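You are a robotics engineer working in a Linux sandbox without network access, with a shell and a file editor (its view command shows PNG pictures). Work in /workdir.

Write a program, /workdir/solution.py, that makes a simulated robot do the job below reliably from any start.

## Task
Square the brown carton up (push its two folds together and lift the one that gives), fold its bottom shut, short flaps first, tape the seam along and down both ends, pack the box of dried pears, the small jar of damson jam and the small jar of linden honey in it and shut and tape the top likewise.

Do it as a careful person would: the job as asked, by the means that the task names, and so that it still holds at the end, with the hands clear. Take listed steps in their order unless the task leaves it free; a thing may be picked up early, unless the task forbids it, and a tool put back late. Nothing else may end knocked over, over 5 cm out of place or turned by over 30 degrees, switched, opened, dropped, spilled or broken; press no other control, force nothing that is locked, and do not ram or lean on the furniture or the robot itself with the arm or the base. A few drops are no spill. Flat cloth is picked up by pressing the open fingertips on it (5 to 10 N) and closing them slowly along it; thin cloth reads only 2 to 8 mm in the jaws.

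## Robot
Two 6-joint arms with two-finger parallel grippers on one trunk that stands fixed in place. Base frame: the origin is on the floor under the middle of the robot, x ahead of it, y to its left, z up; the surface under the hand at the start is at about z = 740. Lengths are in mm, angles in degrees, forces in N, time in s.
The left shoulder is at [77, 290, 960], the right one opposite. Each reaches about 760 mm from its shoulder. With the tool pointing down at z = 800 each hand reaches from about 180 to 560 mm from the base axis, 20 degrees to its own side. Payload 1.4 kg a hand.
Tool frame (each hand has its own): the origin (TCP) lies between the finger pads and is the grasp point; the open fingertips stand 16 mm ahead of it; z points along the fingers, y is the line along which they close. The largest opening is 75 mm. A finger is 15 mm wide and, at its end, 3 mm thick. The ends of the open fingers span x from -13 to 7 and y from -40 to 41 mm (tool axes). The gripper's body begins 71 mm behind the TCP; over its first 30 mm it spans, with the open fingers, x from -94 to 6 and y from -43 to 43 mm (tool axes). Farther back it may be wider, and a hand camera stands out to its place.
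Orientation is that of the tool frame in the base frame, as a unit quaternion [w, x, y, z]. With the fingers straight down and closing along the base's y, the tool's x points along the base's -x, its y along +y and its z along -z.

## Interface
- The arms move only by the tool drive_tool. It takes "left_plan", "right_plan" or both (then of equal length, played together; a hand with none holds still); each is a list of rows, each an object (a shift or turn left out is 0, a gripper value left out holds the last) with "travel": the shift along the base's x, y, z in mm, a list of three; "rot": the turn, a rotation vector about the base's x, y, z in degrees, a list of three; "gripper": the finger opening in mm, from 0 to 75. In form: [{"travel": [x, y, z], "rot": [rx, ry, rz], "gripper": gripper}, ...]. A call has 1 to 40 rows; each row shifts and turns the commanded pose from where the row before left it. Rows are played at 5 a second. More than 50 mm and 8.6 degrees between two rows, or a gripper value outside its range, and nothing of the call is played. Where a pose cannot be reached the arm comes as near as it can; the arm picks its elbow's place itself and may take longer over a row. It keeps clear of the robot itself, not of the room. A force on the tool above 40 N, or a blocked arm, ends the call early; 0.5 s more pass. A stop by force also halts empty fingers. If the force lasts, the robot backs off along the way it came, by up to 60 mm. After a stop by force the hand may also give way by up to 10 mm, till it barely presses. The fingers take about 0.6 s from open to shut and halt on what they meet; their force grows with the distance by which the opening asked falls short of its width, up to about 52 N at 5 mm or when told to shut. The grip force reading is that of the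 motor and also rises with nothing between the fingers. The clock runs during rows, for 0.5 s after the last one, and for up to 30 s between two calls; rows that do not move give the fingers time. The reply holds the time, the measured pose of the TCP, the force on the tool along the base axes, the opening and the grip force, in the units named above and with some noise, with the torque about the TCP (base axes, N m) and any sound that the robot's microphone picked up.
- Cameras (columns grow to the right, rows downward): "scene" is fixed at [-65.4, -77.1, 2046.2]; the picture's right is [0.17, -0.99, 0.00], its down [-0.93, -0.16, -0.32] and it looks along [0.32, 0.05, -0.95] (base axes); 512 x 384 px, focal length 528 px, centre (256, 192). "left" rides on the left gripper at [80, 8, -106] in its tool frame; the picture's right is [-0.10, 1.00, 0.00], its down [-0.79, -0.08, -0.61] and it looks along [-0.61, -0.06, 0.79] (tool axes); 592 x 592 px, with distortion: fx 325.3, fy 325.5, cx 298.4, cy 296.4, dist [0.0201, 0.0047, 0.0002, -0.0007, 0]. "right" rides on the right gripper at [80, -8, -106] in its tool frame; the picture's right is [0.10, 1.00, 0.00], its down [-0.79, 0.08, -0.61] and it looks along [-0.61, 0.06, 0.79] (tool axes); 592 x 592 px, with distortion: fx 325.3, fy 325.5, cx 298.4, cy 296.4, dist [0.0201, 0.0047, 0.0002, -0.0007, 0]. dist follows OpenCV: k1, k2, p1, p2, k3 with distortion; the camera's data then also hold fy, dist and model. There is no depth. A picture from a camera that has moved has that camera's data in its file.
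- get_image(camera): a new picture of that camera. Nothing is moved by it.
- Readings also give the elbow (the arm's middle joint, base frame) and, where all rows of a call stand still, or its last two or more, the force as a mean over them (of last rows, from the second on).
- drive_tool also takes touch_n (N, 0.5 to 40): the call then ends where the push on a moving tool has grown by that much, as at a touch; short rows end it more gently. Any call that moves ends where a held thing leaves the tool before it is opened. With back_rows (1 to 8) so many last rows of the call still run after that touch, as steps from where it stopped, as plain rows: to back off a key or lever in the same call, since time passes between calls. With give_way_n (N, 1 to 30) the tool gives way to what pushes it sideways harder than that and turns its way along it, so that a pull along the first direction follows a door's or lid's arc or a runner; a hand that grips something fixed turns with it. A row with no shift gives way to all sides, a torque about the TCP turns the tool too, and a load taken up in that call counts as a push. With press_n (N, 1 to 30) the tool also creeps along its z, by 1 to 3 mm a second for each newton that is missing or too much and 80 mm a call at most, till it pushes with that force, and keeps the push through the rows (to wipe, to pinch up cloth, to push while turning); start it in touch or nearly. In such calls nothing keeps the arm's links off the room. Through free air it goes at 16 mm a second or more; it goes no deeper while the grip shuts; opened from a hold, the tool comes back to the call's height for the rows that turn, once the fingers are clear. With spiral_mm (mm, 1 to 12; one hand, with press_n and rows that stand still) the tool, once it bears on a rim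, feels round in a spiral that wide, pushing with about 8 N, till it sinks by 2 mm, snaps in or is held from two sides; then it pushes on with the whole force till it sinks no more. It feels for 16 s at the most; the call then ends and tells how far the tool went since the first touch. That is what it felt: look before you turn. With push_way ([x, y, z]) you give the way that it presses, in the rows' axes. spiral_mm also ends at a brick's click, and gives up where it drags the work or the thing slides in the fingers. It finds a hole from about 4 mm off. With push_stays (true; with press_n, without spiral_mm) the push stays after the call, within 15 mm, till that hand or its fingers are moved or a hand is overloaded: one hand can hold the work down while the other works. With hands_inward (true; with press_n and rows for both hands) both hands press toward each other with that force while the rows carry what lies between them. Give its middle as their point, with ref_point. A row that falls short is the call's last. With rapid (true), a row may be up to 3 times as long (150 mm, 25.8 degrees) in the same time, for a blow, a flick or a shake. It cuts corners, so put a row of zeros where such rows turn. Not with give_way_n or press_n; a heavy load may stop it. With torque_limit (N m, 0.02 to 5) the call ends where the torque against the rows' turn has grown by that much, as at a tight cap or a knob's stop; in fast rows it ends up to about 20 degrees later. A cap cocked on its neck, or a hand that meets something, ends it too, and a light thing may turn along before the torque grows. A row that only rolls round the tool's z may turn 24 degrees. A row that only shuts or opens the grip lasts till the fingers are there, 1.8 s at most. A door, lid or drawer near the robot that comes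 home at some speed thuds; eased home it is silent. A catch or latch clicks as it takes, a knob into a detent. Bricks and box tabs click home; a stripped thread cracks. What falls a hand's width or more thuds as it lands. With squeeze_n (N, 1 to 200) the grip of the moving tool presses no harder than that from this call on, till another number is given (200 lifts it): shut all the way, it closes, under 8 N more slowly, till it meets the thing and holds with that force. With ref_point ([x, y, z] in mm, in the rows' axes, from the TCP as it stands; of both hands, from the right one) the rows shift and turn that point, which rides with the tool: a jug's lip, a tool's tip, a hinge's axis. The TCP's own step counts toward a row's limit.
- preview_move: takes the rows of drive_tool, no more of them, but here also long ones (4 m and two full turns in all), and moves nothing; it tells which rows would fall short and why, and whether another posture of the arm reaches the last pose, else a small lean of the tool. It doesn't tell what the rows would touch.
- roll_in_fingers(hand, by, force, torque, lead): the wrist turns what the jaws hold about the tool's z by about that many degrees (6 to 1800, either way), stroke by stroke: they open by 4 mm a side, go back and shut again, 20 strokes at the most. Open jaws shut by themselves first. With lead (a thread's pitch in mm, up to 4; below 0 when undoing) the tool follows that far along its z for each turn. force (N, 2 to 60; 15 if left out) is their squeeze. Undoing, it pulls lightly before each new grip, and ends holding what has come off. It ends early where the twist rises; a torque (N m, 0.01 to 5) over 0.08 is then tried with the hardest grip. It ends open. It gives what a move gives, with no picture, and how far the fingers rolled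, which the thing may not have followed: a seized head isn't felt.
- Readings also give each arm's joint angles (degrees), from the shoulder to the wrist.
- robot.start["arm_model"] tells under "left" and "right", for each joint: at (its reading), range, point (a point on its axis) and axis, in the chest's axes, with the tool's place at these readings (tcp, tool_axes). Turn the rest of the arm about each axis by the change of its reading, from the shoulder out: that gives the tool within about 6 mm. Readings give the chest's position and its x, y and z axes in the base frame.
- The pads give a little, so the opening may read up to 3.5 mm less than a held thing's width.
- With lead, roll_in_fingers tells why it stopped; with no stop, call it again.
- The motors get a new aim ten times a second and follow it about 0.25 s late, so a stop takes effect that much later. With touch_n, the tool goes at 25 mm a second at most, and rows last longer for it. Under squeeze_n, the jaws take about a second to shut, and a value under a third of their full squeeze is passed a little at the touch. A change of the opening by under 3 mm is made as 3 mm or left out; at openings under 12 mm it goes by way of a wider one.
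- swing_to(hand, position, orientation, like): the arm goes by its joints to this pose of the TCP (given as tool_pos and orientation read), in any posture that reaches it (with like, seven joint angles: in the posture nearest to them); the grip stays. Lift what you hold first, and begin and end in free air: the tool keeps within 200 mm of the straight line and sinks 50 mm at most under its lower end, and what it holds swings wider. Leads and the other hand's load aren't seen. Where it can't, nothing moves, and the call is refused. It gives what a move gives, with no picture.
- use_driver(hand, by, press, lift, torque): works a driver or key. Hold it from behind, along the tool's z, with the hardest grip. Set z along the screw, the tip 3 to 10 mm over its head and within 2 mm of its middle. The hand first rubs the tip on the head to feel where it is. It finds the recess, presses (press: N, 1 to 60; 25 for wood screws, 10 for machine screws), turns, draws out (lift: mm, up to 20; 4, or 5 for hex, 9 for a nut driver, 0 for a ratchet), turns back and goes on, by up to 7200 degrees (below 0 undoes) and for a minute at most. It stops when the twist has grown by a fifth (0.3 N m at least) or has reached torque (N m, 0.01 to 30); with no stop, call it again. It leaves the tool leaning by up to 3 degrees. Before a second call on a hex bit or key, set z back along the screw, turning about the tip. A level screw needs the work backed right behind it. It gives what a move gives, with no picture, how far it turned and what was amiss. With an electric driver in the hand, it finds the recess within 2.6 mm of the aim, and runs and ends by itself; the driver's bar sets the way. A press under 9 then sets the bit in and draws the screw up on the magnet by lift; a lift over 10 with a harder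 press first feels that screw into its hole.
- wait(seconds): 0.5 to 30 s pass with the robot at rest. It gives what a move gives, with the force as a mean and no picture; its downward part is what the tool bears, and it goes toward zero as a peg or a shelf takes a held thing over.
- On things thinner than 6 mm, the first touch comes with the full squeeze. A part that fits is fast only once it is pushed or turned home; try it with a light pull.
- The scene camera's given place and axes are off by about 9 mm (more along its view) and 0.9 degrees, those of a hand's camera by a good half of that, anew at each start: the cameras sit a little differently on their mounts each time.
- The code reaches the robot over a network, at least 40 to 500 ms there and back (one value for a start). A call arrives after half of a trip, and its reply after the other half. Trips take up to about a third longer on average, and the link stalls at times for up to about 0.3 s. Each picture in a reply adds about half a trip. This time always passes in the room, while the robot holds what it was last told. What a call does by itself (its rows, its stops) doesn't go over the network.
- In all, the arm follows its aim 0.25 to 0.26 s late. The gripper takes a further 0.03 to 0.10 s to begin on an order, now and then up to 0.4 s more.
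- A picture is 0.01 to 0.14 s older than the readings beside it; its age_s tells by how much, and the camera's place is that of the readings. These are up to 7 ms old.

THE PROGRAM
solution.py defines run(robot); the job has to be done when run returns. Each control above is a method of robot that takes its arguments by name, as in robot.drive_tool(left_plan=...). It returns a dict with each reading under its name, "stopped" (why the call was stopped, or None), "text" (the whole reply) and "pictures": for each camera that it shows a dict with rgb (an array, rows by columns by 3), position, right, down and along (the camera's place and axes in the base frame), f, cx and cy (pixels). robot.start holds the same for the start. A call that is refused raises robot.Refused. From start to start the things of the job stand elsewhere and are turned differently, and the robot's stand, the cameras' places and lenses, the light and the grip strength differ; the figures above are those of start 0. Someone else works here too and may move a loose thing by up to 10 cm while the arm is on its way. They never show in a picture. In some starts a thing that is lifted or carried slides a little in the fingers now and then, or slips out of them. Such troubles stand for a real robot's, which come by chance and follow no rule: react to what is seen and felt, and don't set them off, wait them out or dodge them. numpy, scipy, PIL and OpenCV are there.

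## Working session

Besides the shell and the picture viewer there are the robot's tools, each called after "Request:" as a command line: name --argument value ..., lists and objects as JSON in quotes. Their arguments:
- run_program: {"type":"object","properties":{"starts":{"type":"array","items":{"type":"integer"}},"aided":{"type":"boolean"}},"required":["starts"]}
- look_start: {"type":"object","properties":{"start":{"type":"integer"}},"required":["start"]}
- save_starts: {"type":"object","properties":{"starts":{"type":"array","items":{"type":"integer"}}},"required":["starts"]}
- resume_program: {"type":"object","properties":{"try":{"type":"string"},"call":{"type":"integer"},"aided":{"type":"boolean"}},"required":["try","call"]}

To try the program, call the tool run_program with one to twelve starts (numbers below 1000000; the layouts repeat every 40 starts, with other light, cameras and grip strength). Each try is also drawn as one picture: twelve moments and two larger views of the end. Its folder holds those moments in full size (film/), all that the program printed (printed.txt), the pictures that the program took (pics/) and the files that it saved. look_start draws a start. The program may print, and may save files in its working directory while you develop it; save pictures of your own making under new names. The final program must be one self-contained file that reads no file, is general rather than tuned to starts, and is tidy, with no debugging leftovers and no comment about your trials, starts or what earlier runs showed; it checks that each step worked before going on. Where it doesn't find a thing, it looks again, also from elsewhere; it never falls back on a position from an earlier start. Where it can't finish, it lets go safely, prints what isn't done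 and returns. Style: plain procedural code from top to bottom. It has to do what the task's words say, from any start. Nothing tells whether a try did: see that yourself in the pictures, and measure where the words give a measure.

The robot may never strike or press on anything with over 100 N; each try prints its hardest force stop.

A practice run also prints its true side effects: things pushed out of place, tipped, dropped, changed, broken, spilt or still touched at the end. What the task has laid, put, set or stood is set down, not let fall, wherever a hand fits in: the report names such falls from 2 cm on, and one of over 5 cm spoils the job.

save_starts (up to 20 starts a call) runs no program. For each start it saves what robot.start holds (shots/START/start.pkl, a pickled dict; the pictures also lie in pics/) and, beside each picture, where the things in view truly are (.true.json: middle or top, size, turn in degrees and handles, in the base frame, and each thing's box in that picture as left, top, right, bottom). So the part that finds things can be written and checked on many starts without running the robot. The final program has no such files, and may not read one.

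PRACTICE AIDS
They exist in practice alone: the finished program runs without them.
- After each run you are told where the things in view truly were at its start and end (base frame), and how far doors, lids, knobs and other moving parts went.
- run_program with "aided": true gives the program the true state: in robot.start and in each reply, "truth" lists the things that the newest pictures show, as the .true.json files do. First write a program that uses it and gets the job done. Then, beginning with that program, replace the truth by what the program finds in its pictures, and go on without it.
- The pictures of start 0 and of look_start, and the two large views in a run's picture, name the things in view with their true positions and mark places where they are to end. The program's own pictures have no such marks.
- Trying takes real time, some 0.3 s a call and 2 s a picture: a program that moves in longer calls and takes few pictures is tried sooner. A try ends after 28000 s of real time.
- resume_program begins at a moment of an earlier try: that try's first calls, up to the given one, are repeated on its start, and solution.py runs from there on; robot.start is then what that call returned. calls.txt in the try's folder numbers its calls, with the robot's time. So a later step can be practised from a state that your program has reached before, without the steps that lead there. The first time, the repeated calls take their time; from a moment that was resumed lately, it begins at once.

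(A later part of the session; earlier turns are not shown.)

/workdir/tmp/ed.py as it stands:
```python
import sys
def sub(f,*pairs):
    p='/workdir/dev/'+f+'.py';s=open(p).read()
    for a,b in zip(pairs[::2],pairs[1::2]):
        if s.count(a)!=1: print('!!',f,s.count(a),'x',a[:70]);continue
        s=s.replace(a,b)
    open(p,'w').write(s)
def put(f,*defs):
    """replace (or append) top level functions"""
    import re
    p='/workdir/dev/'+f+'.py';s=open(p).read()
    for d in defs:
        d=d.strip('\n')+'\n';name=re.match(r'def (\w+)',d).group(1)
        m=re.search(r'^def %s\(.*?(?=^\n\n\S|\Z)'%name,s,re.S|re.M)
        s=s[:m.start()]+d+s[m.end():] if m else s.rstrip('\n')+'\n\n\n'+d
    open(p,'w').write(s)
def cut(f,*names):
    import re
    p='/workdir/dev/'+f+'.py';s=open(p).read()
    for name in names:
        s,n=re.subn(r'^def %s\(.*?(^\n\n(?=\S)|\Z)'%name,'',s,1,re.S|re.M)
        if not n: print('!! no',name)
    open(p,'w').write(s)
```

```bash
cd /workdir && cat dev/c.py
```

```text
# ---------------------------------------------------------------- finding things

BOARD = 3.7
LID = [drum(22.5, 60, 72)]
PEARS = [block((-50, 50), (-22.5, 22.5), (0, 60))]
GOODS = {"box of dried pears": ("green", PEARS), "jar of damson jam": ("red", LID), "jar of linden honey": ("yellow", LID)}
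GUN = [block((-153, -23), (-29, -7), (14, 44)), drum(38, 53, 54) + vec(38, 7.5, 0)]  # its red handle and hub
ROOM = {"white": {}, "clear": TABLE + 130}


def ramp(value, low, high):
    return np.clip((value - low) / (high - low), 0, 1)


def hues(view):
    """For each pixel: red against green, green against blue, and brightness, as logarithms."""
    level = np.log(cv2.GaussianBlur(np.float32(view["rgb"]), (0, 0), 0.8) + 8)
    return np.dstack([level[..., 0] - level[..., 1], level[..., 1] - level[..., 2], level[..., 1]])


def sample(view, image, points):
    """An image's values at the pixels of some points, and which of these the view shows."""
    spots, depth = pixels(view, points)
    rows, columns = view["open"].shape
    c, r = np.int32(spots[..., 0].clip(0, columns - 1) + 0.5), np.int32(spots[..., 1].clip(0, rows - 1) + 0.5)
    return image[r, c], view["open"][r, c] & (depth > 30) & (c % (columns - 1) > 0) & (r % (rows - 1) > 0)


def table_grid(z):
    x, y = np.mgrid[140:800:4.0, -800:560:4.0]
    return np.dstack([x, y, np.full_like(x, z)])


def balance(views):
    """Note the hue that the bare table has in each camera."""
    for camera in {view["camera"] for view in views}:
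        samples = [sample(view, hues(view), table_grid(TABLE)[55:110, 80:280]) for view in views if view["camera"] == camera]
        seen = np.vstack([values[shown & (values[..., 2] < 5.5)] for values, shown in samples])
        seen = seen[np.argsort(seen[:, 0] + seen[:, 1])]
        ROOM["white"][camera] = np.median(seen[len(seen) // 8:len(seen) * 3 // 8], axis=0)


def tint(view, colour):
    """How surely each pixel has a colour, from 0 to 1."""
    a, b, light = np.moveaxis(hues(view) - ROOM["white"][view["camera"]], 2, 0)
    if colour == "card":
        return ramp(a + b, 0.14, 0.28) * ramp(a, 0.03, 0.09) * ramp(a - b, 0.35, 0.2)
    if colour == "green":
        return ramp(b - a, 0.15, 0.3) * ramp(-a - 0.15 * b, -0.02, 0.03)
    if colour == "red":
        return ramp(a - b, 0.15, 0.45)
    if colour == "yellow":
        return ramp(b - 2 * a, 0.1, 0.25) * ramp(b, 0.2, 0.4) * ramp(a + 0.15 * b, -0.02, 0.03)
    return ramp(np.hypot(a, b), 0.22, 0.14) * ramp(light, -1.0, -0.7)


def plan_view(views, colour, z):
    """A map of the level z: above 0 where the views agree that it has the colour, below 0 where they deny it."""
    grid, votes, count = table_grid(z), 0, 0.5
    for view in views:
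        values, shown = sample(view, tint(view, colour), grid)
        votes, count = votes + shown * (2 * values - 1), count + shown
    return np.float32(votes / count)


def on_table(solids, pose):
    return placed(solids, vec(pose[0], pose[1], TABLE), turn(UP, pose[2]))


def spot_of(pose, offset=(0, 0, 0)):
    """A point given in the axes of a thing that lies at a pose (x, y, turn) on the table."""
    return vec(pose[0], pose[1], TABLE) + turn(UP, pose[2]) @ offset


def search(views, colour, solids, turns, allowed):
    """The rough pose on the table where these solids of a colour fit best; `allowed` picks among places."""
    votes = plan_view(views, colour, TABLE + max(solid[:, 2].max() for solid in solids) - 4)
    grid, best = table_grid(TABLE), []
    for angle in turns:
        stamp = np.zeros((121, 121), np.float32)
        for solid in placed(solids, 0, turn(UP, angle)):
            cv2.fillConvexPoly(stamp, cv2.convexHull(np.int32(solid[:, 1::-1] * 4 + 960)), 1, shift=4)
        ring = cv2.dilate(stamp, np.ones((15, 15))) - cv2.dilate(stamp, np.ones((7, 7)))
        score = cv2.filter2D(votes, -1, stamp / stamp.sum()) - cv2.filter2D(votes.clip(0), -1, ring / ring.sum())
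        score[~allowed(grid)] = -9
        best.append((score.max(), *grid.reshape(-1, 3)[score.argmax(), :2], angle))
    return vec(*max(best)[1:])


def fit(views, colour, shape, guess, steps):
    """Vary a shape's numbers until its outline covers a colour best; gives them and the share of it with that colour."""
    x, crops = vec(*guess), []
    reach = (np.vstack(shape(x))[:, None] + block((-50, 50), (-50, 50), (-10, 30))).reshape(-1, 3)
    for view in views:
        c, r, width, height = cv2.boundingRect(outline(view, [reach]))
        if width > 10 and height > 10:
            sure, shown = (np.float32(image[r:r + height, c:c + width]) for image in (tint(view, colour), view["open"]))
            around = cv2.blur(sure * shown, (25, 25)) / (cv2.blur(shown, (25, 25)) + 1e-3)
            crops.append((view, (c, r), np.dstack([(sure - 0.15 - 0.7 * around) * shown, sure * shown, shown])))

    def cover(x):
        solids, total = shape(x), np.zeros(3)
        for view, corner, layers in crops:
            mask = outline(view, solids, corner, layers.shape[:2])
            total += np.array(cv2.mean(layers, mask)[:3]) * cv2.countNonZero(mask)
        return total

    ways = np.diag(steps)[np.flatnonzero(steps)]
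    for scale in (1.5, -1, 0.5):
        simplex = scale * np.eye(len(ways) + 1, len(ways), -1)
        x = x + minimize(lambda y: -cover(x + y @ ways)[0], simplex[0], method="Nelder-Mead",
                         options={"initial_simplex": simplex, "xatol": 0.05, "fatol": np.inf, "maxfev": 400}).x @ ways
    best = cover(x)
    return x, best[1] / (best[2] + 30)


def carton_solids(corner=90, upper=(0, 0, 0, 0), lower=(0, 0, 0, 0)):
    """The carton's walls and flaps round its middle, x along the seam and z through the tube.

    `corner` is the angle between the walls; the flaps' angles go round from the long one at -y."""
    lean = 70 * turn(UP, corner) @ X
    corners, solids = [-100 * X - lean, 100 * X - lean, 100 * X + lean, -100 * X + lean], []
    for i in range(4):
        a, b, half = corners[i], corners[(i + 1) % 4], (50.5, 46.5)[i % 2]
        along = unit(b - a)
        out = vec(along[1], -along[0], 0)
        solids.append(a + block((0, length(b - a)), (0, BOARD), (-half, half)) @ [along, out, UP])
        for end, angle in ((UP, np.radians(upper[i])), (-UP, np.radians(lower[i]))):
            axes = [along, out * np.cos(angle) + end * np.sin(angle), end * np.cos(angle) - out * np.sin(angle)]
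            solids.append(a + half * end + block((2, length(b - a) - 2), (0, BOARD), (0, 70)) @ axes)
    return solids


def lying_solids(corner):
    """The open tube on a long wall, round the middle of that wall's underside."""
    R = turn(X, 90)
    return placed(carton_solids(corner), R @ turn(UP, corner) @ X * 70 + BOARD * UP, R)


FLAT = placed(lying_solids(2), -70 * X, np.eye(3))


def near(point, distance):
    return lambda grid: np.hypot(grid[..., 0] - point[0], grid[..., 1] - point[1]) < distance


def inside_table(points, rim):
    x, y = points[..., 0], points[..., 1]
    return (x > ROOM["near"] + rim) & (y > ROOM["right"] + rim) & (y < ROOM["left"] - rim)


def against_table(view):
    """The view without the pixels that look past the table at the floor, which may be as brown as the card."""
    sights = np.dstack([(np.indices(view["open"].shape[::-1]).T - view["centre"]) / view["f"], view["open"] * 0 + 1]) @ view["axes"].T
    ends = view["place"] + sights * (TABLE - view["place"][2]) / sights[..., 2:].clip(-9, -0.05)
    return dict(view, open=view["open"] & (inside_table(ends, 4) | (sights[..., 2] > -0.4)))


def find_flat(views):
    """The pose of the flat carton; its x leads from the end with the short wall on top to that with the long one."""
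    views = [against_table(view) for view in views]
    guess = search(views, "card", FLAT, range(0, 180, 5), lambda grid: inside_table(grid, 30))
    pose, share = fit(views, "card", lambda x: on_table(FLAT, x), guess, (6, 6, 2))
    if share < 0.8:
        return None
    slits = []
    for end in (-1, 1):
        strip = block(30 * end + np.arange(-12, 13), np.r_[-110:-55:4, 58:112:4], (11,))
        light = [sample(view, hues(view)[..., 2], on_table([strip], pose)[0].reshape(25, -1, 3)) for view in views]
        slits.append(np.hstack([(values - values.mean(0))[:, shown.all(0)] for values, shown in light] + [np.zeros((25, 1))]).mean(1).min())
    return vec(pose[0], pose[1], wrap(pose[2] + (0 if slits[0] < slits[1] else 180)))


def find_gun(views):
    guess = search(views, "red", GUN, range(0, 360, 6), lambda grid: inside_table(grid, 40))
    pose, share = fit(views, "red", lambda x: on_table(GUN, x), guess, (5, 5, 3))
    return vec(pose[0], pose[1], wrap(pose[2])) if share > 0.6 else None


def find_good(views, name, allowed=None):
    """The pose of one of the things to be packed, anywhere on the table unless `allowed` says where."""
    colour, solids = GOODS[name]

    def anywhere(grid):
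        on_gun = near(spot_of(ROOM["gun"], 30 * X), 80)(grid) | near(spot_of(ROOM["gun"], -90 * X), 80)(grid)
        return inside_table(grid, 0) & ~on_gun & (allowed(grid) if allowed else True)

    turns = range(0, 180, 10) if solids is PEARS else (0,)
    guess = search(views, colour, solids, turns, anywhere)
    pose, share = fit(views, colour, lambda x: on_table(solids, x), guess, (5, 5, 5 if solids is PEARS else 0))
    return pose if share > 0.5 else None


def find_edges(views, points):
    """Note the table's near and side edges, and how far ahead the foot of what stands at its back begins."""
    bare, grid = plan_view(views, "table", TABLE) > 0, table_grid(TABLE)
    first = max([0, *np.flatnonzero(bare[:70, 75:275].mean(1) < 0.12) + 1])
    ROOM["near"] = grid[first, 0, 0]
    beyond = grid[0, bare[first:].sum(0) < 8, 1]
    ROOM["left"], ROOM["right"] = min([*beyond[beyond > 250], 500.0]), max([*beyond[beyond < -450], -800.0])
    x, y, z = points.T
    tall = (x > 480) & (np.abs(y + 100) < 400) & (z > TABLE + 90) & (z < TABLE + 280)
    ROOM["back"] = np.percentile((x - 0.65 * (z - TABLE))[tall], 10) if tall.sum() > 10 else 700.0


def find_lying(views, guess, corner):
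    """The pose of the tube that lies on a long wall, and the angle between its walls."""
    views = [against_table(view) for view in views]
    fits = [fit(views, "card", lambda x: on_table(lying_solids(x[3]), x), (*guess, start), (8, 8, 3, 6)) for start in corner]
    x, share = max(fits, key=lambda found: found[1])
    dbg_fit('lying',x,share)
    return (x[:3], x[3]) if share > 0.8 else None


def standing_solids(flaps, upright, corner=90):
    """The carton on its shut bottom, or bottom up on the edges of its open top flaps."""
    return placed(carton_solids(corner, flaps, (90 * upright,) * 4), (54.2 if upright else 120.5) * UP, np.eye(3))


def find_standing(views, guess, flaps, upright):
    """The pose of the standing carton, from guesses of it and of the angles of its upper flaps."""
    def shape(x):
        return on_table(standing_solids(x[4:].clip(-40, 90), upright, x[3]), x)

    views, shear = [against_table(view) for view in views], 0 if upright else 4
    x, share = fit(views, "card", shape, (*guess, 90, *flaps), (12, 12, 5, shear, 0, 0, 0, 0))
    x, share = fit(views, "card", shape, x, (0, 0, 0, 0, 10, 10, 10, 10))
    x, share = fit(views, "card", shape, x, (3, 3, 2, shear, 0, 0, 0, 0))
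    dbg_fit('standing',x,share)
    return x[:3] if share > 0.85 else None


def find_held_gun(view, gun):
    """The foot and the axes of the gun in the right hand's axes, from a guess of them; None if it is not there."""
    arm = ARM["right"]

    def held(x):
        R = twist(vec(0, *x[3:]))
        return x[:3] + R @ gun[0], R @ gun[1]

    x, share = fit([view], "red", lambda x: placed(placed(GUN, *held(x)), arm["p"], arm["R"]), np.zeros(5), (4, 1, 4, 3, 1))
    return held(x) if share > 0.8 else None


def tape_seen(views, pose, hinge):
    """For each of eight stretches of the seam on top, whether a view shows it more orange than the card beside it."""
    points = on_table([block(range(-88, 89, 25), (-45, -12, 12, 45), (hinge + BOARD,))], pose)[0].reshape(8, 4, 3)
    samples = [sample(view, hues(view)[..., :2].sum(2), points) for view in views]
    return np.any([(warmth @ (-0.5, 0.5, 0.5, -0.5) > 0.27) & shown.all(1) for warmth, shown in samples], axis=0)
```

```bash
cd /workdir && cat dev/d.py
```

```text
# ---------------------------------------------------------------- looking round

SURVEY = [((300, 150, 985), (-15, 85, 0)), ((430, 190, 930), (0, 75, 25)), ((400, 150, 890), (-20, 40, 0)),
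          ((450, 230, 960), (-45, 45, -90)), ((330, 200, 920), (-50, 55, -40)), ((440, 400, 970), (-55, 60, -20)),
          ((400, 300, 900), (-30, 35, 55)), ((330, 370, 990), (0, 83, 0))]
HEAVE = 4 * UP                                       # a light push, in N


def around(best, low, high, step=8):
    """Values between two limits, those nearest to the best one first."""
    return sorted(np.r_[np.arange(best, low - 1, -step), np.arange(best + step, high + 1, step)], key=lambda v: abs(v - best))


def outward(hand, point):
    """The level way from a hand's shoulder to a point."""
    return vec(point[0] - 60, point[1] - 300 * SIDE[hand], 0)


def first_fit(hand, options, need=6):
    """The first of some lists of waypoints that the hand reaches with room to spare, else the best of them."""
    best = None
    for option in options:
        spare = margin(hand, *option)
        if spare > need:
            return option
        if best is None or spare > best[0]:
            best = (spare, option)
    if best is None or best[0] < -3:
        raise Trouble("the %s hand finds no way to its work" % hand)
    return best[1]


def raised(hand, w, height, grip=None):
    """The waypoint with the fingertips at a height at least, and leaned as far as the arm needs for that."""
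    tip = w["p"] + w["R"] @ TIP
    across = np.cross(UP, outward(hand, tip))
    return first_fit(hand, ([at(vec(*tip[:2], max(height, tip[2])), turn(across, -lean) @ w["R"], grip)]
                            for lean in around(0, -25, 70, 5)))[0]


def over_to(hand, w, height):
    """Waypoints that go up to a height, across, and down to w."""
    up = raised(hand, ARM[hand]["goal"], height)
    return [up] + swing(hand, raised(hand, w, height, w["grip"]), up) + [w]


def travel(robot, height=TABLE + 220, exact=True, **goals):
    for hand in goals:
        ARM[hand]["bias"] = np.zeros(6)
    go(robot, **{hand: over_to(hand, w, height) for hand, w in goals.items()}, speed=220, spin=42, exact=exact)


def resting(hand):
    return at(vec(300, 340 * SIDE[hand], TABLE + 240), tool(5 * SIDE[hand], 70))


def rest(robot, *hands):
    travel(robot, exact=False, **{hand: resting(hand) for hand in hands})


def viewing(hand, target, distance, slope, aside=0):
    """A waypoint from which the hand's camera looks down at a target; where the hand must roll, its fingers go outward."""
    heading, sight = bearing(outward(hand, target)) + aside, turn(Y, 24)
    return first_fit(hand, ([at(target, tool(heading, dip, -roll * SIDE[hand]) @ sight, 75, spot=vec(80, 0, -106) + far * sight[2])]
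                            for dip in around(slope, 10, 85, 6) for roll in range(0, 106, 15)
                            for far in (distance, distance + 50, distance - 50)))[0]


def look(robot, target, distance, slope, hands=None, aside=0, height=TABLE + 220):
    """Pictures of a target from the given hands, or else from those on its side while the other one rests."""
    goals = {} if hands else {hand: resting(hand) for hand in ARM}
    hands = hands or [hand for hand, s in SIDE.items() if target[1] * s > -170]
    for hand in hands:
        goals[hand] = viewing(hand, target + 40 * (len(hands) - 1) * SIDE[hand] * Y, distance, slope, aside)
    travel(robot, height, False, **goals)
    pause(robot, 0.7)
    return [take(robot, hand) for hand in hands]


def look_round(robot, swerve=0):
    """Pictures of the whole table from many postures of both arms."""
    views = []
    rest(robot, *ARM)
    for point, (heading, dip, roll) in SURVEY:
        go(robot, **{hand: swing(hand, at(vec(1, s, 1) * point, tool(heading * s + swerve, dip, roll * s), 0))
                     for hand, s in SIDE.items()}, speed=240, spin=42)
        pause(robot, 0.7)
        views += [take(robot, hand) for hand in ARM]
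    return views


def footprint(name, pose):
    """Discs (x, y, radius) that cover a thing on the table."""
    discs = {"gun": [(-130, -18, 28), (-80, -18, 28), (-30, -20, 35), (38, 8, 56), (120, -35, 45)],
             "box of dried pears": [(-30, 0, 30), (0, 0, 27), (30, 0, 30)]}.get(name, [(0, 0, 27)])
    return np.array([(*spot_of(pose, (x, y, 0))[:2], radius) for x, y, radius in discs])


def room_round(discs, but=None):
    """The least gap between some discs and the loose things that are known to be on the table."""
    others = np.vstack([footprint(name, ROOM[name]) for name in (*GOODS, "gun") if name != but and ROOM.get(name) is not None]
                       + [(0, 0, 0)])
    return (np.linalg.norm(discs[:, None, :2] - others[:, :2], axis=2) - discs[:, None, 2] - others[:, 2]).min()


def hand_room(w, but=None):
    """The least gap between the low parts of a hand at a waypoint and the loose things."""
    points = np.vstack(placed(gripper_solids(w["grip"] or 0) + [BOOM], w["p"], w["R"]))
    low = points[points[:, 2] < TABLE + 82]
    return room_round(low * vec(1, 1, 0) + 4 * UP, but) if len(low) else np.inf


def touch_table(robot, views):
    """Put both hands' fingertips lightly on bare spots of the table; gives the joint angles there."""
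    bare = cv2.erode(np.uint8(plan_view(views, "table", TABLE) > 0), np.ones((13, 13), np.uint8)) > 0
    goals, touches = {}, {}
    for hand, s in SIDE.items():
        spots = sorted(table_grid(TABLE)[::4, ::4][bare[::4, ::4]], key=lambda p: length(p - vec(400, 200 * s, TABLE)))
        options = ([at(p, tool(bearing(outward(hand, p)), 90), 0)] for p in spots if p[1] * s > 60 and inside_table(p, 25))
        goals[hand] = first_fit(hand, (option for option in options if hand_room(option[0]) > 20))[0]
    travel(robot, TABLE + 130, **{hand: moved(w, 20 * UP, 0) for hand, w in goals.items()})
    for depth in (0, 5, 10, 15, 20):
        if len(touches) < 2:
            go(robot, **{hand: moved(w, -depth * UP, push=-HEAVE) for hand, w in goals.items() if hand not in touches}, speed=30)
            pause(robot, 0.5)
            touches.update({hand: arm["q"] - arm["zero"] for hand, arm in ARM.items() if where(hand)[2] > TABLE - depth - 1})
    go(robot, **{hand: moved(w, 130 * UP) for hand, w in goals.items()})
    rest(robot, *ARM)
    return list(touches.items())


def find_all(views, points):
    find_edges(views, points)
    ROOM["gun"], ROOM["flat"] = find_gun(views), find_flat(views)
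    if ROOM["gun"] is None or ROOM["flat"] is None:
        return False
    ROOM.update({name: find_good(views, name) for name in GOODS})
    return all(ROOM[name] is not None for name in GOODS)


def recalibrate(robot, views, pairs, touches=()):
    points = calibrate(views, pairs, touches)
    if points is None:
        set_errors(np.zeros(30))
    pause(robot, 0.5)
    for hand, arm in ARM.items():
        arm["goal"] = at(where(hand), arm["R"])
    for view in views:
        view["place"], view["axes"] = camera_pose(view)
    return points is not None and find_all(views, points)


def survey(robot):
    """Learn the arms' errors, and find the table, the carton, the things to be packed and the tape gun."""
    views = []
    for swerve in (0, -15, 15):
        views = views[-16:] + look_round(robot, swerve)
        balance(views)
        pairs = matches(views)
        if recalibrate(robot, views, pairs) and recalibrate(robot, views, pairs, touch_table(robot, views)):
            ROOM["home"] = ROOM["gun"]
            ROOM["work"] = min(max(415, ROOM["near"] + 85), ROOM["back"] - 142)
            return
    raise Trouble("the carton, the tape gun or a thing to be packed was not found")


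# ---------------------------------------------------------------- picking and putting

def find(views, name, allowed=None):
    return find_gun(views) if name == "gun" else find_good(views, name, allowed)


def seek(robot, name):
    """Look for a thing that is not where it was, first round that place and then all over the table."""
    seen = find(look(robot, spot_of(ROOM[name]), 380, 55, ("right" if name == "gun" else "left",)), name)
    for target in (vec(400, 200, TABLE), vec(550, 50, TABLE), vec(330, -50, TABLE), vec(450, -350, TABLE)):
        if seen is None:
            seen = find(look(robot, target, 420, 43), name)
    if seen is None:
        raise Trouble("the %s was not found again" % name)
    ROOM[name] = seen


def backed(w, distance, grip=None):
    return moved(w, -distance * w["R"] @ UP, grip)


def grasp_at(pose, point, R, pad):
    """A grasp that puts the tool's point `pad` on a point of a thing; the waypoint's spot is the thing's foot."""
    return at(spot_of(pose), R, 75, spot=pad + R.T @ (spot_of(pose) - spot_of(pose, point)))


def carried(grasp, pose, goal, lift=0, grip=None):
    """The waypoint that puts a thing, taken at a pose with this grasp, at another pose."""
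    return at(spot_of(goal, lift * UP), turn(UP, goal[2] - pose[2]) @ grasp["R"], grip, spot=grasp["spot"])


def choose_grasp(hand, name, grasps):
    """The first grasp that the hand can reach clear of other things, or None."""
    for w in grasps:
        if margin(hand, w, backed(w, 60), moved(w, 25 * UP)) > 5 and min(hand_room(x, name) for x in (w, backed(w, 60, 75))) > 3:
            return w
    return None


def pick(robot, name, grasps):
    """Take hold of a thing after a last look at it; gives the grasp, or None if none is within reach."""
    hand, width, weight, squeeze = ("right", 21, 3.8, 200) if name == "gun" else ("left", 44, 1.3, 25 if GOODS[name][1] is LID else 12)
    for _ in range(7):
        planned = choose_grasp(hand, name, grasps(ROOM[name]))
        if planned is None:
            return None
        travel(robot, ROOM["clear"], **{hand: backed(planned, 60, 75)})
        seen = find([take(robot, hand)], name, near(ROOM[name], 130))
        if seen is None:
            seek(robot, name)
            continue
        ROOM[name] = seen
        w = min(grasps(seen), key=lambda w: length(turn_between(w["R"], planned["R"])) + length(w["p"] - planned["p"]))
        if length(w["p"] - planned["p"]) > 12 or length(turn_between(w["R"], planned["R"])) > 8:
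            continue
        go(robot, **{hand: backed(w, 30, 75)}, speed=80, exact=True)
        go(robot, **{hand: w}, speed=50, exact=True)
        if abs(grip(robot, hand, 0, squeeze) - width) < 5:
            ARM[hand].update(load=(weight, w["spot"]), taken=w)
            dbg_pick(name)
            return w
        grip(robot, hand, 75)
        go(robot, **{hand: backed(w, 60)}, speed=80)
    raise Trouble("the %s could not be taken hold of" % name)


def let_go(robot, hand, opening):
    w = ARM[hand]["goal"]
    ARM[hand]["load"] = (0, TIP)
    go(robot, **{hand: moved(w)})
    grip(robot, hand, opening)
    go(robot, **{hand: backed(w, 50)}, speed=70)


def loose_grasps(name, pose):
    """Ways to take one of the goods with the left hand, the steepest first."""
    ahead = bearing(outward("left", pose))
    if GOODS[name][1] is LID:
        return [grasp_at(pose, 66 * UP, tool(ahead + aside, dip), vec(-1, 0, 5))
                for dip in around(90, 26, 122) for aside in (0, 30, -30, 60, -60)]
    return [grasp_at(pose, 47 * UP, tool(pose[2] + end, dip), vec(0, 0, 0)) for dip in around(90, 50, 122) for end in (0, 180)]


def parked(name, pose, spare=0):
    """Whether a thing is out of the way of the work, and near enough to be taken from straight above."""
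    discs = footprint(name, pose)
    return ((discs[:, 1] - discs[:, 2]).min() > 205 + spare and abs(length(outward("left", pose)) - 345) < 115 - spare
            and room_round(discs, name) > 14 + spare)


def ways_to_park(name, grasp):
    """Waypoints that take a held thing to free places at the left."""
    pose = ROOM[name]
    spots = sorted(block(range(290, 520, 8), range(240, 410, 8), (0,)), key=lambda p: length(p[:2] - (300, 400)))
    gaps = (45, 24) if ROOM["near"] < 250 else (24,)
    for gap, (x, y, _), aside in itertools.product(gaps, spots, (0, 30, -30, 60, -60)):
        goal = vec(x, y, pose[2] + bearing(outward("left", (x, y))) - bearing(outward("left", pose)) + aside)
        discs = footprint(name, goal)
        if inside_table(discs, 32).all() and room_round(discs, name) > gap and parked(name, goal, 9):
            course = np.linspace(pose, goal, 15)
            low = min(min(room_round(footprint(name, p), name), hand_room(carried(grasp, pose, p, 15, 46), name)) for p in course) > 20
            path = [carried(grasp, pose, p, 25 if low else 95) for p in course[::7]] + [carried(grasp, pose, goal, 12)]
            if min(hand_room(backed(carried(grasp, pose, goal), d, 65), name) for d in (0, 50)) > 8:
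                yield path


def pull_nearer(robot, name):
    """Draw the box nearer with a fingertip on its top, mostly along its length so that it does not tip."""
    seek(robot, name)
    pose = ROOM[name]
    ahead = outward("left", pose)
    along, across = (-np.sign(way @ ahead) * way for way in turn(UP, pose[2]).T[:2])

    def options():
        for end, far, aside in itertools.product((along, -along), (100, 60), (40, 20)):
            pull = far * (end * np.cos(np.radians(aside)) + across * np.sin(np.radians(aside)))
            top = spot_of(pose, 60 * UP) + 12 * end - 17 * across
            if pull @ unit(ahead) < -20 and min(room_round(footprint(name, pose + t * pull), name) for t in (0.3, 0.6, 1)) > 12:
                paths = ([at(top + shift, tool(bearing(ahead), dip, roll), 0) for shift in (15 * UP, 0 * UP, pull)]
                         for dip in range(70, 20, -7) for roll in (-90, 90))
                yield from (path for path in paths if min(hand_room(w, name) for w in path) > 8)

    above, on, end = first_fit("left", options())
    travel(robot, ROOM["clear"], left=above)
    go(robot, left=[moved(on, push=-HEAVE), moved(end, push=-HEAVE), end, moved(end, 40 * UP)], speed=45)
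    ROOM[name] = pose + end["p"] - on["p"]
    seek(robot, name)


def park(robot, name):
    """Move one of the goods to the left, out of the way."""
    for _ in range(7):
        if parked(name, ROOM[name]):
            return
        grasp = pick(robot, name, lambda pose: loose_grasps(name, pose))
        if grasp is None:
            if GOODS[name][1] is LID:
                break
            pull_nearer(robot, name)
            continue
        path = first_fit("left", ways_to_park(name, grasp), 4)
        go(robot, left=path, speed=100, exact=True)
        go(robot, left=moved(path[-1], -14 * UP), speed=30)
        let_go(robot, "left", 68)
        foot = path[-1]["p"] + path[-1]["R"] @ grasp["spot"]
        ROOM[name] = vec(*foot[:2], ROOM[name][2])
        seen = find([take(robot, "left")], name, near(foot, 60))
        if seen is None:
            seek(robot, name)
        else:
            ROOM[name] = seen
    raise Trouble("the %s could not be moved out of the way" % name)


def make_room(robot):
    for name in sorted(GOODS, key=lambda name: length(outward("left", ROOM[name]))):
        park(robot, name)


# ---------------------------------------------------------------- squaring the carton up

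def look_flat(robot):
    for aside in (0, 25, -25):
        seen = find_flat(look(robot, spot_of(ROOM["flat"]), 380, 43, aside=aside, height=TABLE + 130))
        if seen is not None:
            ROOM["flat"] = seen
            return seen
    raise Trouble("the flat carton was not found again")


def dragging(path, force):
    """The path with a push along it, to overcome friction."""
    return path[:1] + [dict(b, push=b["push"] + force * (b["p"] - a["p"]) / (length(b["p"] - a["p"]) + 0.5)) for a, b in zip(path, path[1:])]


def steer(robot, course, left_tip):
    """Lead the carton through a course of poses with two fingertips on its top, the right one across from the left."""
    middle = (course[0][2] + course[-1][2]) / 2
    paths = {hand: first_fit(hand, ([at(spot_of(p, vec(s, s, 1) * left_tip), tool(p[2] - middle - s * inward, dip), 0, -HEAVE)
                                     for p in course] for dip in around(74, 26, 98) for inward in (35, 55, 15)))
             for hand, s in SIDE.items()}
    travel(robot, TABLE + max(130, left_tip[2] + 50), **{hand: moved(path[0], 20 * UP, 0) for hand, path in paths.items()})
    go(robot, **{hand: dragging(path, 2.5) + [moved(path[-1]), moved(path[-1], 30 * UP)] for hand, path in paths.items()}, speed=55, spin=15)


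def lay_out(robot):
    """Slide the flat carton until it lies between the arms; gives its lowest wall's pose."""
    goal = vec(min(max(400, ROOM["near"] + 65), ROOM["back"] - 140), -105, -90)
    for attempt in range(7):
        pose = look_flat(robot)
        error = vec(*(goal - pose)[:2], wrap(goal[2] - pose[2]))
        if length(error[:2]) < 15 + 3 * attempt and abs(error[2]) < 4 + attempt:
            return vec(*spot_of(pose, -70 * X)[:2], pose[2])
        step = np.clip(error[2], -50, 50)
        course = np.linspace(pose, (*goal[:2], pose[2] + step), 7)
        for p in course[1:]:
            p[0] -= max(0, np.vstack(on_table(FLAT, p))[:, 0].max() - ROOM["back"] + 15)
        steer(robot, course, (115 * turn(UP, -pose[2] - step / 2) @ Y).clip((-115, -95, 9), (115, 95, 9)))
    raise Trouble("the flat carton could not be slid into place")


def fold_hands(pose, angle, force, holder="left", away=0, up=0):
    """One fingertip at the tube's fold on the table, the other at the fold across from it, lifted by an angle."""
    a = turn(UP, pose[2]) @ X * SIDE[holder]
    far = turn(UP, pose[2]) @ Y
    low = spot_of(pose) - 103 * a + 2 * UP
    high = spot_of(pose) + 100 * a + 2 * UP + 142 * (a * np.cos(np.radians(angle)) + UP * np.sin(np.radians(angle)))
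    slope, lean = np.interp(angle, (60, 110), (1, 0.65)), np.interp(angle, (20, 100), (0, 0.2))
    return {holder: at(low - away * a + up * UP, frame(a - slope * UP, -far), 0, force * a - UP * (up == 0)),
            "right" if holder == "left" else "left":
                at(high + away * a + up * UP, frame(0.18 * a - UP + lean * far, -far), 0, force * unit(low - high))}


def both(robot, *steps, **how):
    return go(robot, **{hand: [step[hand] for step in steps] for hand in ARM}, **how)


def square_up(robot):
    """Push the flat carton's folds together and lift one, on past square, so that it springs back to square."""
    hardest = 24
    for _ in range(8):
        pose, corner = look_lying(robot) if "carton" in ROOM else (None, 2)
        if 76 < corner < 100:
            return pose
        if corner < 20:
            pose = ROOM["carton"] = lay_out(robot)
        holder, start = ("left", corner) if corner < 90 else ("right", 180 - corner)
        travel(robot, TABLE + (130 if corner < 10 else 200), **fold_hands(pose, start - 2, 0, holder, 18, 12))
        both(robot, fold_hands(pose, start - 2, 0, holder, 12), fold_hands(pose, start - 2, 0, holder), speed=30)
        if corner < 20:
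            both(robot, *[fold_hands(pose, angle, force) for angle, force in
                          ((0, 6), (6, 6), (7, hardest), (7, hardest), (7, hardest), (12, 0.8 * hardest), (20, 12), (30, 7), (42, 4))], speed=30)
        if length(where("left") - where("right")) > 332:
            hardest = min(hardest + 3, 30)
            both(robot, fold_hands(pose, 3, 4), fold_hands(pose, 0, 0), fold_hands(pose, 0, 0, away=20, up=5), speed=40)
        else:
            angles = np.linspace(max(start, 50), 134, 8)
            both(robot, *[fold_hands(pose, angle, 2, holder) for angle in angles], speed=45)
            pause(robot, 5)
            both(robot, *[fold_hands(pose, angle, 0, holder) for angle in np.linspace(134, 78, 5)],
                 fold_hands(pose, 78, 0, holder, 35, 10), speed=45)
    raise Trouble("the carton could not be squared up")


def look_lying(robot):
    """The pose of the lying tube and the angle between its walls."""
    guess = ROOM["carton"]
    for aside in (0, 20, -20):
        seen = find_lying(look(robot, spot_of(guess, 50 * UP), 400, 42, aside=aside), guess, (85, 10))
        if seen:
            ROOM["carton"] = seen[0]
            return seen
    raise Trouble("the carton was not found again")
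```

```bash
cd /workdir && cat dev/e.py dev/f.py
```

```text
# ---------------------------------------------------------------- standing the carton up and folding its flaps

HINGE = {False: 171.0, True: 105.0}                  # height of the upper long flaps' folds: bottom up, upright
OPEN, CREASED, FOLDED, SHUT = (0, 0, 0, 0), (0, 25, 0, 25), (50, 88, 50, 88), (90, 90, 90, 90)
ALONG = {1: -52, -1: 30}                             # where along the seam the hands hold the left and right long flap shut


def work_pose():
    """Where the carton stands to be folded and taped: its near end leaves room between the trunk and the left arm."""
    return vec(ROOM["work"], -80, np.interp(ROOM["work"], (380, 435), (-64, -54)))


def stand_up(robot):
    """Pinch the upper bottom flap of the lying tube, lift it onto its far edge and ease it down on its top flaps."""
    pose, goal = square_up(robot), work_pose()
    start, end = spot_of(pose, 121 * Y), spot_of(goal, -73 * Y)

    def arc(tilt, way, dip, lift=0, depth=12, opening=None):
        A = turn(UP, 90 + np.interp(way, (0.3, 1), (pose[2], goal[2])))
        tip = (1 - way) * start + way * end + A @ turn(Y, tilt) @ vec(depth - 241, 0, 145.5) + lift * UP
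        return at(tip, A @ turn(Y, dip) @ frame(X, -Y), opening)

    travel(robot, right=arc(0, 0, 35, 8, -16, 60), left=resting("left"))
    go(robot, right=arc(0, 0, 35), speed=50, exact=True)
    grip(robot, "right", 0, 30)
    go(robot, right=[arc(15, 0.03, 35), arc(30, 0.15, 40), arc(45, 0.35, 48), arc(56, 0.6, 55, 7), arc(56, 1, 56, 7)], speed=60, spin=20)
    go(robot, right=arc(56, 1, 56, -3), speed=20)
    grip(robot, "right", 13)
    go(robot, right=[arc(tilt, 1, dip, 0, 20) for tilt, dip in ((56, 56), (68, 62), (79, 67), (90, 70))], speed=45)
    grip(robot, "right", 40)
    go(robot, right=backed(ARM["right"]["goal"], 50), speed=60)
    dbg('stood')
    look_standing(robot, False, OPEN, goal)


def look_standing(robot, upright, flaps, guess=None):
    """The pose of the standing carton; the views are kept for further checks."""
    guess = ROOM["carton"] if guess is None else guess
    for aside in (-20, 0, 20):
        ROOM["views"] = look(robot, spot_of(guess, 0.8 * HINGE[upright] * UP), 420, 56, None, aside, TABLE + HINGE[upright] + 100)
        seen = find_standing(ROOM["views"], guess, flaps, upright)
        if seen is not None:
            ROOM["carton"] = seen
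            return seen
    raise Trouble("the carton was not found again")


def shift_carton(robot, upright, flaps, goal, slack=0):
    """Slide the open carton by its right long flap until it stands at a goal; gives its pose."""
    pose, top = look_standing(robot, upright, flaps), HINGE[upright] + 70
    for attempt in range(5):
        error = vec(*(goal - pose)[:2], wrap(goal[2] - pose[2], 180))
        if length(error[:2]) < 13 + slack + 3 * attempt and abs(error[2]) < 4 + slack + attempt:
            return goal - error
        path = first_fit("right", ([at(spot_of(p, (20, -72, top - 24)), tool(p[2] + 180, dip)) for p in np.linspace(goal - error, goal, 6)]
                                   for dip in around(90, 50, 114)), 12)
        travel(robot, TABLE + top + 30, right=moved(path[0], 40 * UP, 50), left=resting("left"))
        go(robot, right=path[0], speed=60, exact=True)
        grip(robot, "right", 0)
        go(robot, right=dragging(path, upright) + path[-1:], speed=60, spin=20)
        dbg('shifted')
        grip(robot, "right", 40)
        go(robot, right=moved(path[-1], 40 * UP), speed=80)
        pose = look_standing(robot, upright, flaps, goal)
    raise Trouble("the carton could not be slid into place")


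def crease_short(robot, pose, hinge, end):
    """Bend a short flap in a pinch, as a push on a new fold would shove or flatten the carton."""
    def pinch(angle, reach=44, opening=None, force=0):
        F = turn(UP, pose[2]) @ turn(Y, -end * angle)
        return at(spot_of(pose, (100 * end, -6, hinge - 4)) + F @ vec(2 * end, 0, reach), F @ tool(90, 64), opening, -force * UP)

    travel(robot, TABLE + hinge + 105, right=pinch(0, 95, 45), left=resting("left"))
    go(robot, right=pinch(0), speed=60, exact=True)
    if grip(robot, "right", 0) < 0.9:
        raise Trouble("a short flap was not taken hold of")
    dbg('pinched',ARM['right']['gap'])
    go(robot, right=[pinch(angle, force=3) for angle in (8, 22, 38, 54)], spin=16)
    pause(robot, 4)
    go(robot, right=[pinch(42), pinch(30)], spin=16)
    grip(robot, "right", 25)
    go(robot, right=pinch(25, 100), speed=70)


def on_short(pose, hinge, end, angle, reach=55, force=0):
    """A fingertip on the outside of the near (-1) or far (1) short flap."""
    F = turn(UP, pose[2]) @ turn(Y, -end * angle)
    more = np.clip(angle / 70, 0, 1)
    R = tool(pose[2] + 112 + 26 * more, 33 + 7 * more, 65 + 37 * more) if end > 0 else tool(pose[2], 38 + 12 * max(more, hinge == HINGE[True]))
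    return at(spot_of(pose, (100 * end, -8 - 8 * end, hinge - 4)) + F @ vec(7 * end, 0, reach), R, 0 if end > 0 else 72, -end * force * F @ X)


def on_long(pose, hinge, side, along, angle, force=0, reach=None):
    """A fingertip on the outside of the left (1) or right (-1) long flap."""
    F = turn(UP, pose[2]) @ turn(X, side * angle)
    R = tool(pose[2] - 28, 54 if hinge == HINGE[True] else 38, -20) if side > 0 else tool(pose[2] + 90, 82 - max(angle, 0) / 5, 90)
    tip = vec(0, 8 * side, reach or np.interp(angle, (50, 90), (56, 50)))
    return at(spot_of(pose, (along, 70 * side, hinge)) + F @ tip, R, 0, -side * force * F @ Y)


def astride(pose, hinge, angle, opening, up, inside, force=0, along=-68):
    """The left fingers either side of the left long flap, the inner one on the near short flap."""
    F = turn(UP, pose[2]) @ turn(X, angle)
    return at(spot_of(pose, (along, 70, hinge)) + F @ vec(0, -inside, up), F @ tool(0, 24), opening, -force * UP, (0, -opening / 2, 16))


def against(holder, w):
    """A step in which one hand pushes while the other holds the carton against it."""
    held = ARM[holder]["goal"]
    return {hand: moved(held, push=held["push"] * UP - 0.8 * w["push"] * (X + Y)) if hand == holder else w for hand in ARM}


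def push_long(robot, pose, hinge, side, along, angle, end):
    """Push a long flap on from an angle, never far ahead of where it has got to, and the harder the more it lags."""
    hand, holder = tuple(ARM)[::side]
    force = 2
    for _ in range(16):
        aim = min(angle + 14, end + 8)
        both(robot, against(holder, on_long(pose, hinge, side, along, aim, force)), speed=40)
        _, out, up = turn(UP, -pose[2]) @ (where(hand) - spot_of(pose, (0, 70 * side, hinge)))
        reached = bearing((up, -side * out)) + 8
        if reached > end:
            dbg('pushed',_,round(force,1))
            return
        angle, force = max(angle, reached), np.clip(force + 0.2 * (aim - reached), 0, 12)
    raise Trouble("a long flap did not fold")


def shut_left(robot, pose, hinge):
    """Let go of the left long flap and push it shut, while the right hand holds the carton down."""
    go(robot, left=[astride(pose, hinge, *step) for step in ((30, 0, 9, 0), (26, 35, 12, 8), (26, 35, 30, 10), (26, 35, 88, 6))]
       + [on_long(pose, hinge, 1, ALONG[1], 0, 0, reach) for reach in (88, 56)], speed=60, spin=15)
    dbg('out')
    push_long(robot, pose, hinge, 1, ALONG[1], 20, 82)
    both(robot, against("right", on_long(pose, hinge, 1, ALONG[1], 92, 15 if hinge == HINGE[True] else 9)), speed=40)
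    dbg('left shut')


def shut_right(robot, pose, hinge):
    """Let go of the far short flap and push the right long flap shut; on the empty carton, at first across from the left hand."""
    go(robot, right=[on_short(pose, hinge, 1, 70, 48), on_short(pose, hinge, 1, 10, 70)], speed=60)
    packed = hinge == HINGE[True]
    travel(robot, TABLE + hinge + 100, right=on_long(pose, hinge, -1, ALONG[-1] if packed else -35, -20))
    dbg('beside')
    if not packed:
        go(robot, left=astride(pose, hinge, 40, 0, 8, 0, 5), spin=12)
        push_long(robot, pose, hinge, -1, -35, -8, 58)
        go(robot, right=[on_long(pose, hinge, -1, *step) for step in ((-35, 50), (-35, 12), (ALONG[-1], 12))], speed=50)
    push_long(robot, pose, hinge, -1, ALONG[-1], -8 if packed else 30, 82)
    both(robot, against("left", on_long(pose, hinge, -1, ALONG[-1], 94, 10)), speed=40)
    dbg('right shut')


def fold_flaps(robot, pose, hinge):
    """Fold both short flaps in, bend the left long flap over their edges to keep them down, and shut both long flaps."""
    def shorts(*how):
        return {"left": on_short(pose, hinge, -1, *how), "right": on_short(pose, hinge, 1, *how)}

    travel(robot, TABLE + hinge + 100, **shorts(-20, 58))
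    both(robot, *[shorts(angle, 55, force) for angle, force in ((-3, 0), (20, 0), (45, 3), (80, 4), (110, 4))], speed=40)
    dbg('shorts')
    pause(robot, 3)
    both(robot, shorts(97, 48, 3), speed=40)
    go(robot, left=[on_short(pose, hinge, -1, 60), on_short(pose, hinge, -1, 25, 85), astride(pose, hinge, 0, 50, 90, 14)], speed=80)
    go(robot, left=astride(pose, hinge, 0, 50, 50, 14), speed=60, exact=True)
    go(robot, left=[astride(pose, hinge, *step) for step in ((10, 50, 25, 13), (12, 50, -2, 14, 3), (25, 30, 2, 10, 3), (35, 10, 4, 4, 3),
                                                           (42, 0, 7, 0, 3), (48, 0, 8, 0, 4))], speed=30, spin=12)
    dbg('rolled')
    if ARM["left"]["gap"] < 0.9:
        raise Trouble("the left long flap was not taken hold of")
    pause(robot, 3)
    # A taped bottom holds the carton askew, so that the right flap gets past the short ones only once they lie flat.
    for shut in (shut_left, shut_right) if hinge == HINGE[True] else (shut_right, shut_left):
        shut(robot, pose, hinge)
    pause(robot, 6)
    go(robot, **{hand: [on_long(pose, hinge, s, ALONG[s], angle) for angle in (85, 55, 20)] for hand, s in SIDE.items()}, speed=45)


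def fold(robot, upright):
    """Fold the flaps that are on top, the short ones first."""
    for end in (1, -1):
        if ("creased", upright, end) not in ROOM:
            crease_short(robot, shift_carton(robot, upright, OPEN, work_pose(), 25), HINGE[upright], end)
            ROOM["creased", upright, end] = True
    fold_flaps(robot, shift_carton(robot, upright, CREASED, work_pose()), HINGE[upright])
    look_standing(robot, upright, FOLDED)


# ---------------------------------------------------------------- taping

ROLLER = vec(141.5, -50.5, 29)                       # the gun's roller, in the axes of the lying gun


def gun_grasps(pose, way):
    """Grasps of the gun's handle with the hand's camera behind it (-1), or over its nose as needed for taping (1)."""
    nose = turn(UP, pose[2]) @ X
    return [grasp_at(pose, vec(-60, -18, 7), frame(nose * np.tan(np.radians(tilt)) - UP, way * nose), TIP)
            for tilt in (around(15, -15, 45, 6) if way < 0 else (1, 6, -4, 11))]


def gun_stand():
    """Where the gun lies between its uses, turned so that the right hand can take it for taping."""
    return vec(ROOM["work"] + 10, -450, 54)


def lay_gun(robot, goal):
    go(robot, right=holding_gun(goal, 16), speed=70, exact=True)
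    go(robot, right=holding_gun(goal, -1), speed=25)
    let_go(robot, "right", 55)
    ROOM["gun"] = goal


def move_gun(robot, goal):
    """Bring the lying gun to a pose."""
    for _ in range(4):
        if length((ROOM["gun"] - goal)[:2]) < 22 and abs(wrap(ROOM["gun"][2] - goal[2])) < 7:
            return
        grasp = pick(robot, "gun", lambda pose: gun_grasps(pose, -1))
        if grasp is None:
            break
        ROOM["held"] = (grasp["spot"], grasp["R"].T @ turn(UP, ROOM["gun"][2]))
        go(robot, right=[holding_gun(p, 18) for p in np.linspace(ROOM["gun"], goal, 4)], speed=70, spin=25)
        lay_gun(robot, goal)
        seek(robot, "gun")
    raise Trouble("the tape gun could not be brought to its place")


def raise_gun(robot, pose):
    """Take the gun and hold it nose down beside the carton's far end."""
    grasp = pick(robot, "gun", lambda place: gun_grasps(place, 1))
    if grasp is None:
        raise Trouble("the tape gun is out of reach")
    ROOM["held"] = (grasp["spot"], grasp["R"].T @ turn(UP, ROOM["gun"][2]))
    check_gun(robot)
    go(robot, right=moved(grasp, 150 * UP), speed=80)
    go(robot, right=swing("right", rolling(pose, 171, 150, 10, 100, aside=-110)), speed=120)
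    check_gun(robot)


def rolling(pose, hinge, along, height, pitch, forward=0, down=0, aside=0):
    """The gun's roller at a place along the seam and above the flaps' folds, its nose pitched down."""
    W, (foot, axes) = turn(UP, pose[2]), ROOM["held"]
    return at(spot_of(pose, (along, aside, hinge + height)), W @ turn(Y, pitch) @ turn(X, 90) @ axes.T, None,
              W @ vec(forward, 0, -down), foot + axes @ ROLLER)


def tape_seam(robot, pose, hinge):
    """With the left hand holding the flaps shut, roll the tape up the far end, along the seam and down the near end."""
    def on_flaps(height, opening=None, down=0):
        return at(spot_of(pose, (-35, 0, hinge + height)), tool(pose[2], 54), opening, -down * UP)

    def on_edge(height, down=0):
        return at(spot_of(pose, (-40, 56, hinge + height)), tool(pose[2] - 33, 45, -30), 0, -down * UP)

    def roll(*steps):
        return sum(both(robot, against("left", rolling(pose, hinge, *step)), speed=40, spin=20).count("rip") for step in steps)

    def roll_end(end, *stations):
        """Roll along an end wall, each time harder, until the tape is heard to unreel for both of its stretches."""
        first, final = stations
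        for force in (5, 6.5, 8):
            rips = roll((116 * end, *first, -2 * end), *[(116 * end, *place, -force * end) for place in stations], (120 * end, *final))
            ROOM["rips", hinge, end] = ROOM.get(("rips", hinge, end), 0) + rips
            dbg('end',end,rips,gunerr(pose,hinge))
            if ROOM["rips", hinge, end] >= 2:
                break

    low, last = (next((pitch for pitch in range(14, 36, 2) if margin("right", rolling(pose, hinge, -130, depth, pitch)) > 1), 36)
                 for depth in (-9, -42))
    travel(robot, TABLE + hinge + 80, left=on_flaps(62, 66))
    go(robot, left=[on_flaps(36, 66), on_flaps(20, 60, 6), on_flaps(8, 55, 10), on_flaps(8, 55, 16)], speed=40)
    dbg('held')
    if where("left")[2] > TABLE + hinge + 20:
        raise Trouble("the flaps do not lie flat")
    go(robot, right=[rolling(pose, hinge, *step) for step in ((150, -30, 104), (132, -44, 108))], speed=80, exact=True)
    roll_end(1, (-44, 108), (-8, 108))
    roll((122, 12, 106), (108, 24, 102), (94, 24, 98), (92, 16, 98, 0, 2), (92, 16, 98, 0, 5), (28, 16, 98, -1, 5))
    go(robot, left=[on_flaps(8), on_flaps(30), on_edge(32), on_edge(9, 3), on_edge(9, 18)], speed=60)
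    check_gun(robot)
    roll((22, 16, 35, -1, 5), (0, 16, low, -1, 5), (-90, 16, low, -1, 5), (-92, 20, low))
    dbg('seam',low,last,gunerr(pose,hinge))
    roll((-108, 25, low), (-125, 10, low), (-125, -9, low))
    roll_end(-1, (-9, low), (-42, last))
    go(robot, right=[rolling(pose, hinge, *step) for step in ((-132, -35, last), (-132, 35, low), (-40, 55, low, 0, 0, -30))], speed=60)
    check_gun(robot)
    go(robot, left=[on_edge(9), raised("left", on_edge(70), 0)], speed=60)
    go(robot, right=[rolling(pose, hinge, *step) for step in ((30, 50, 35, 0, 0, -70), (100, 45, 85, 0, 0, -110))]
       + [rolling(pose, 171, 150, 10, 100, aside=-110)], speed=120)


def lower_gun(robot):
    go(robot, right=swing("right", holding_gun(gun_stand(), 150)), speed=120)
    lay_gun(robot, gun_stand())


def check_gun(robot):
    """See how the gun sits in the fingers."""
    seen = find_held_gun(take(robot, "right"), ROOM["held"])
    if seen is None or ARM["right"]["gap"] < 15:
        raise Trouble("the tape gun slipped from the fingers")
    ROOM["held"] = seen
    ARM["right"]["load"] = (3.8, seen[0] + seen[1] @ vec(10, 0, 29))
    dbg('gun',seen[0]+seen[1]@ROLLER,gunerr())


def holding_gun(pose, lift):
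    """The waypoint at which the held gun lies level above a pose."""
    return at(spot_of(pose, lift * UP), turn(UP, pose[2]) @ ROOM["held"][1].T, spot=ROOM["held"][0])


def tape(robot, upright):
    """Tape the seam that is on top, and see that the tape lies along it."""
    hinge = HINGE[upright]
    move_gun(robot, gun_stand())
    pose = look_standing(robot, upright, FOLDED)
    raise_gun(robot, pose)
    tape_seam(robot, pose, hinge)
    lower_gun(robot)
    pose = look_standing(robot, upright, SHUT)
    seen = tape_seen(ROOM["views"], pose, hinge)
    if not seen.all():
        seen |= tape_seen(look(robot, spot_of(pose, hinge * UP), 400, 42, aside=15, height=TABLE + hinge + 60), pose, hinge)
    dbg('taped',seen.astype(int))
    if seen.sum() < 7 or not ROOM["rips", hinge, 1] or not ROOM["rips", hinge, -1]:
        raise Trouble("the tape did not stick all along")
```

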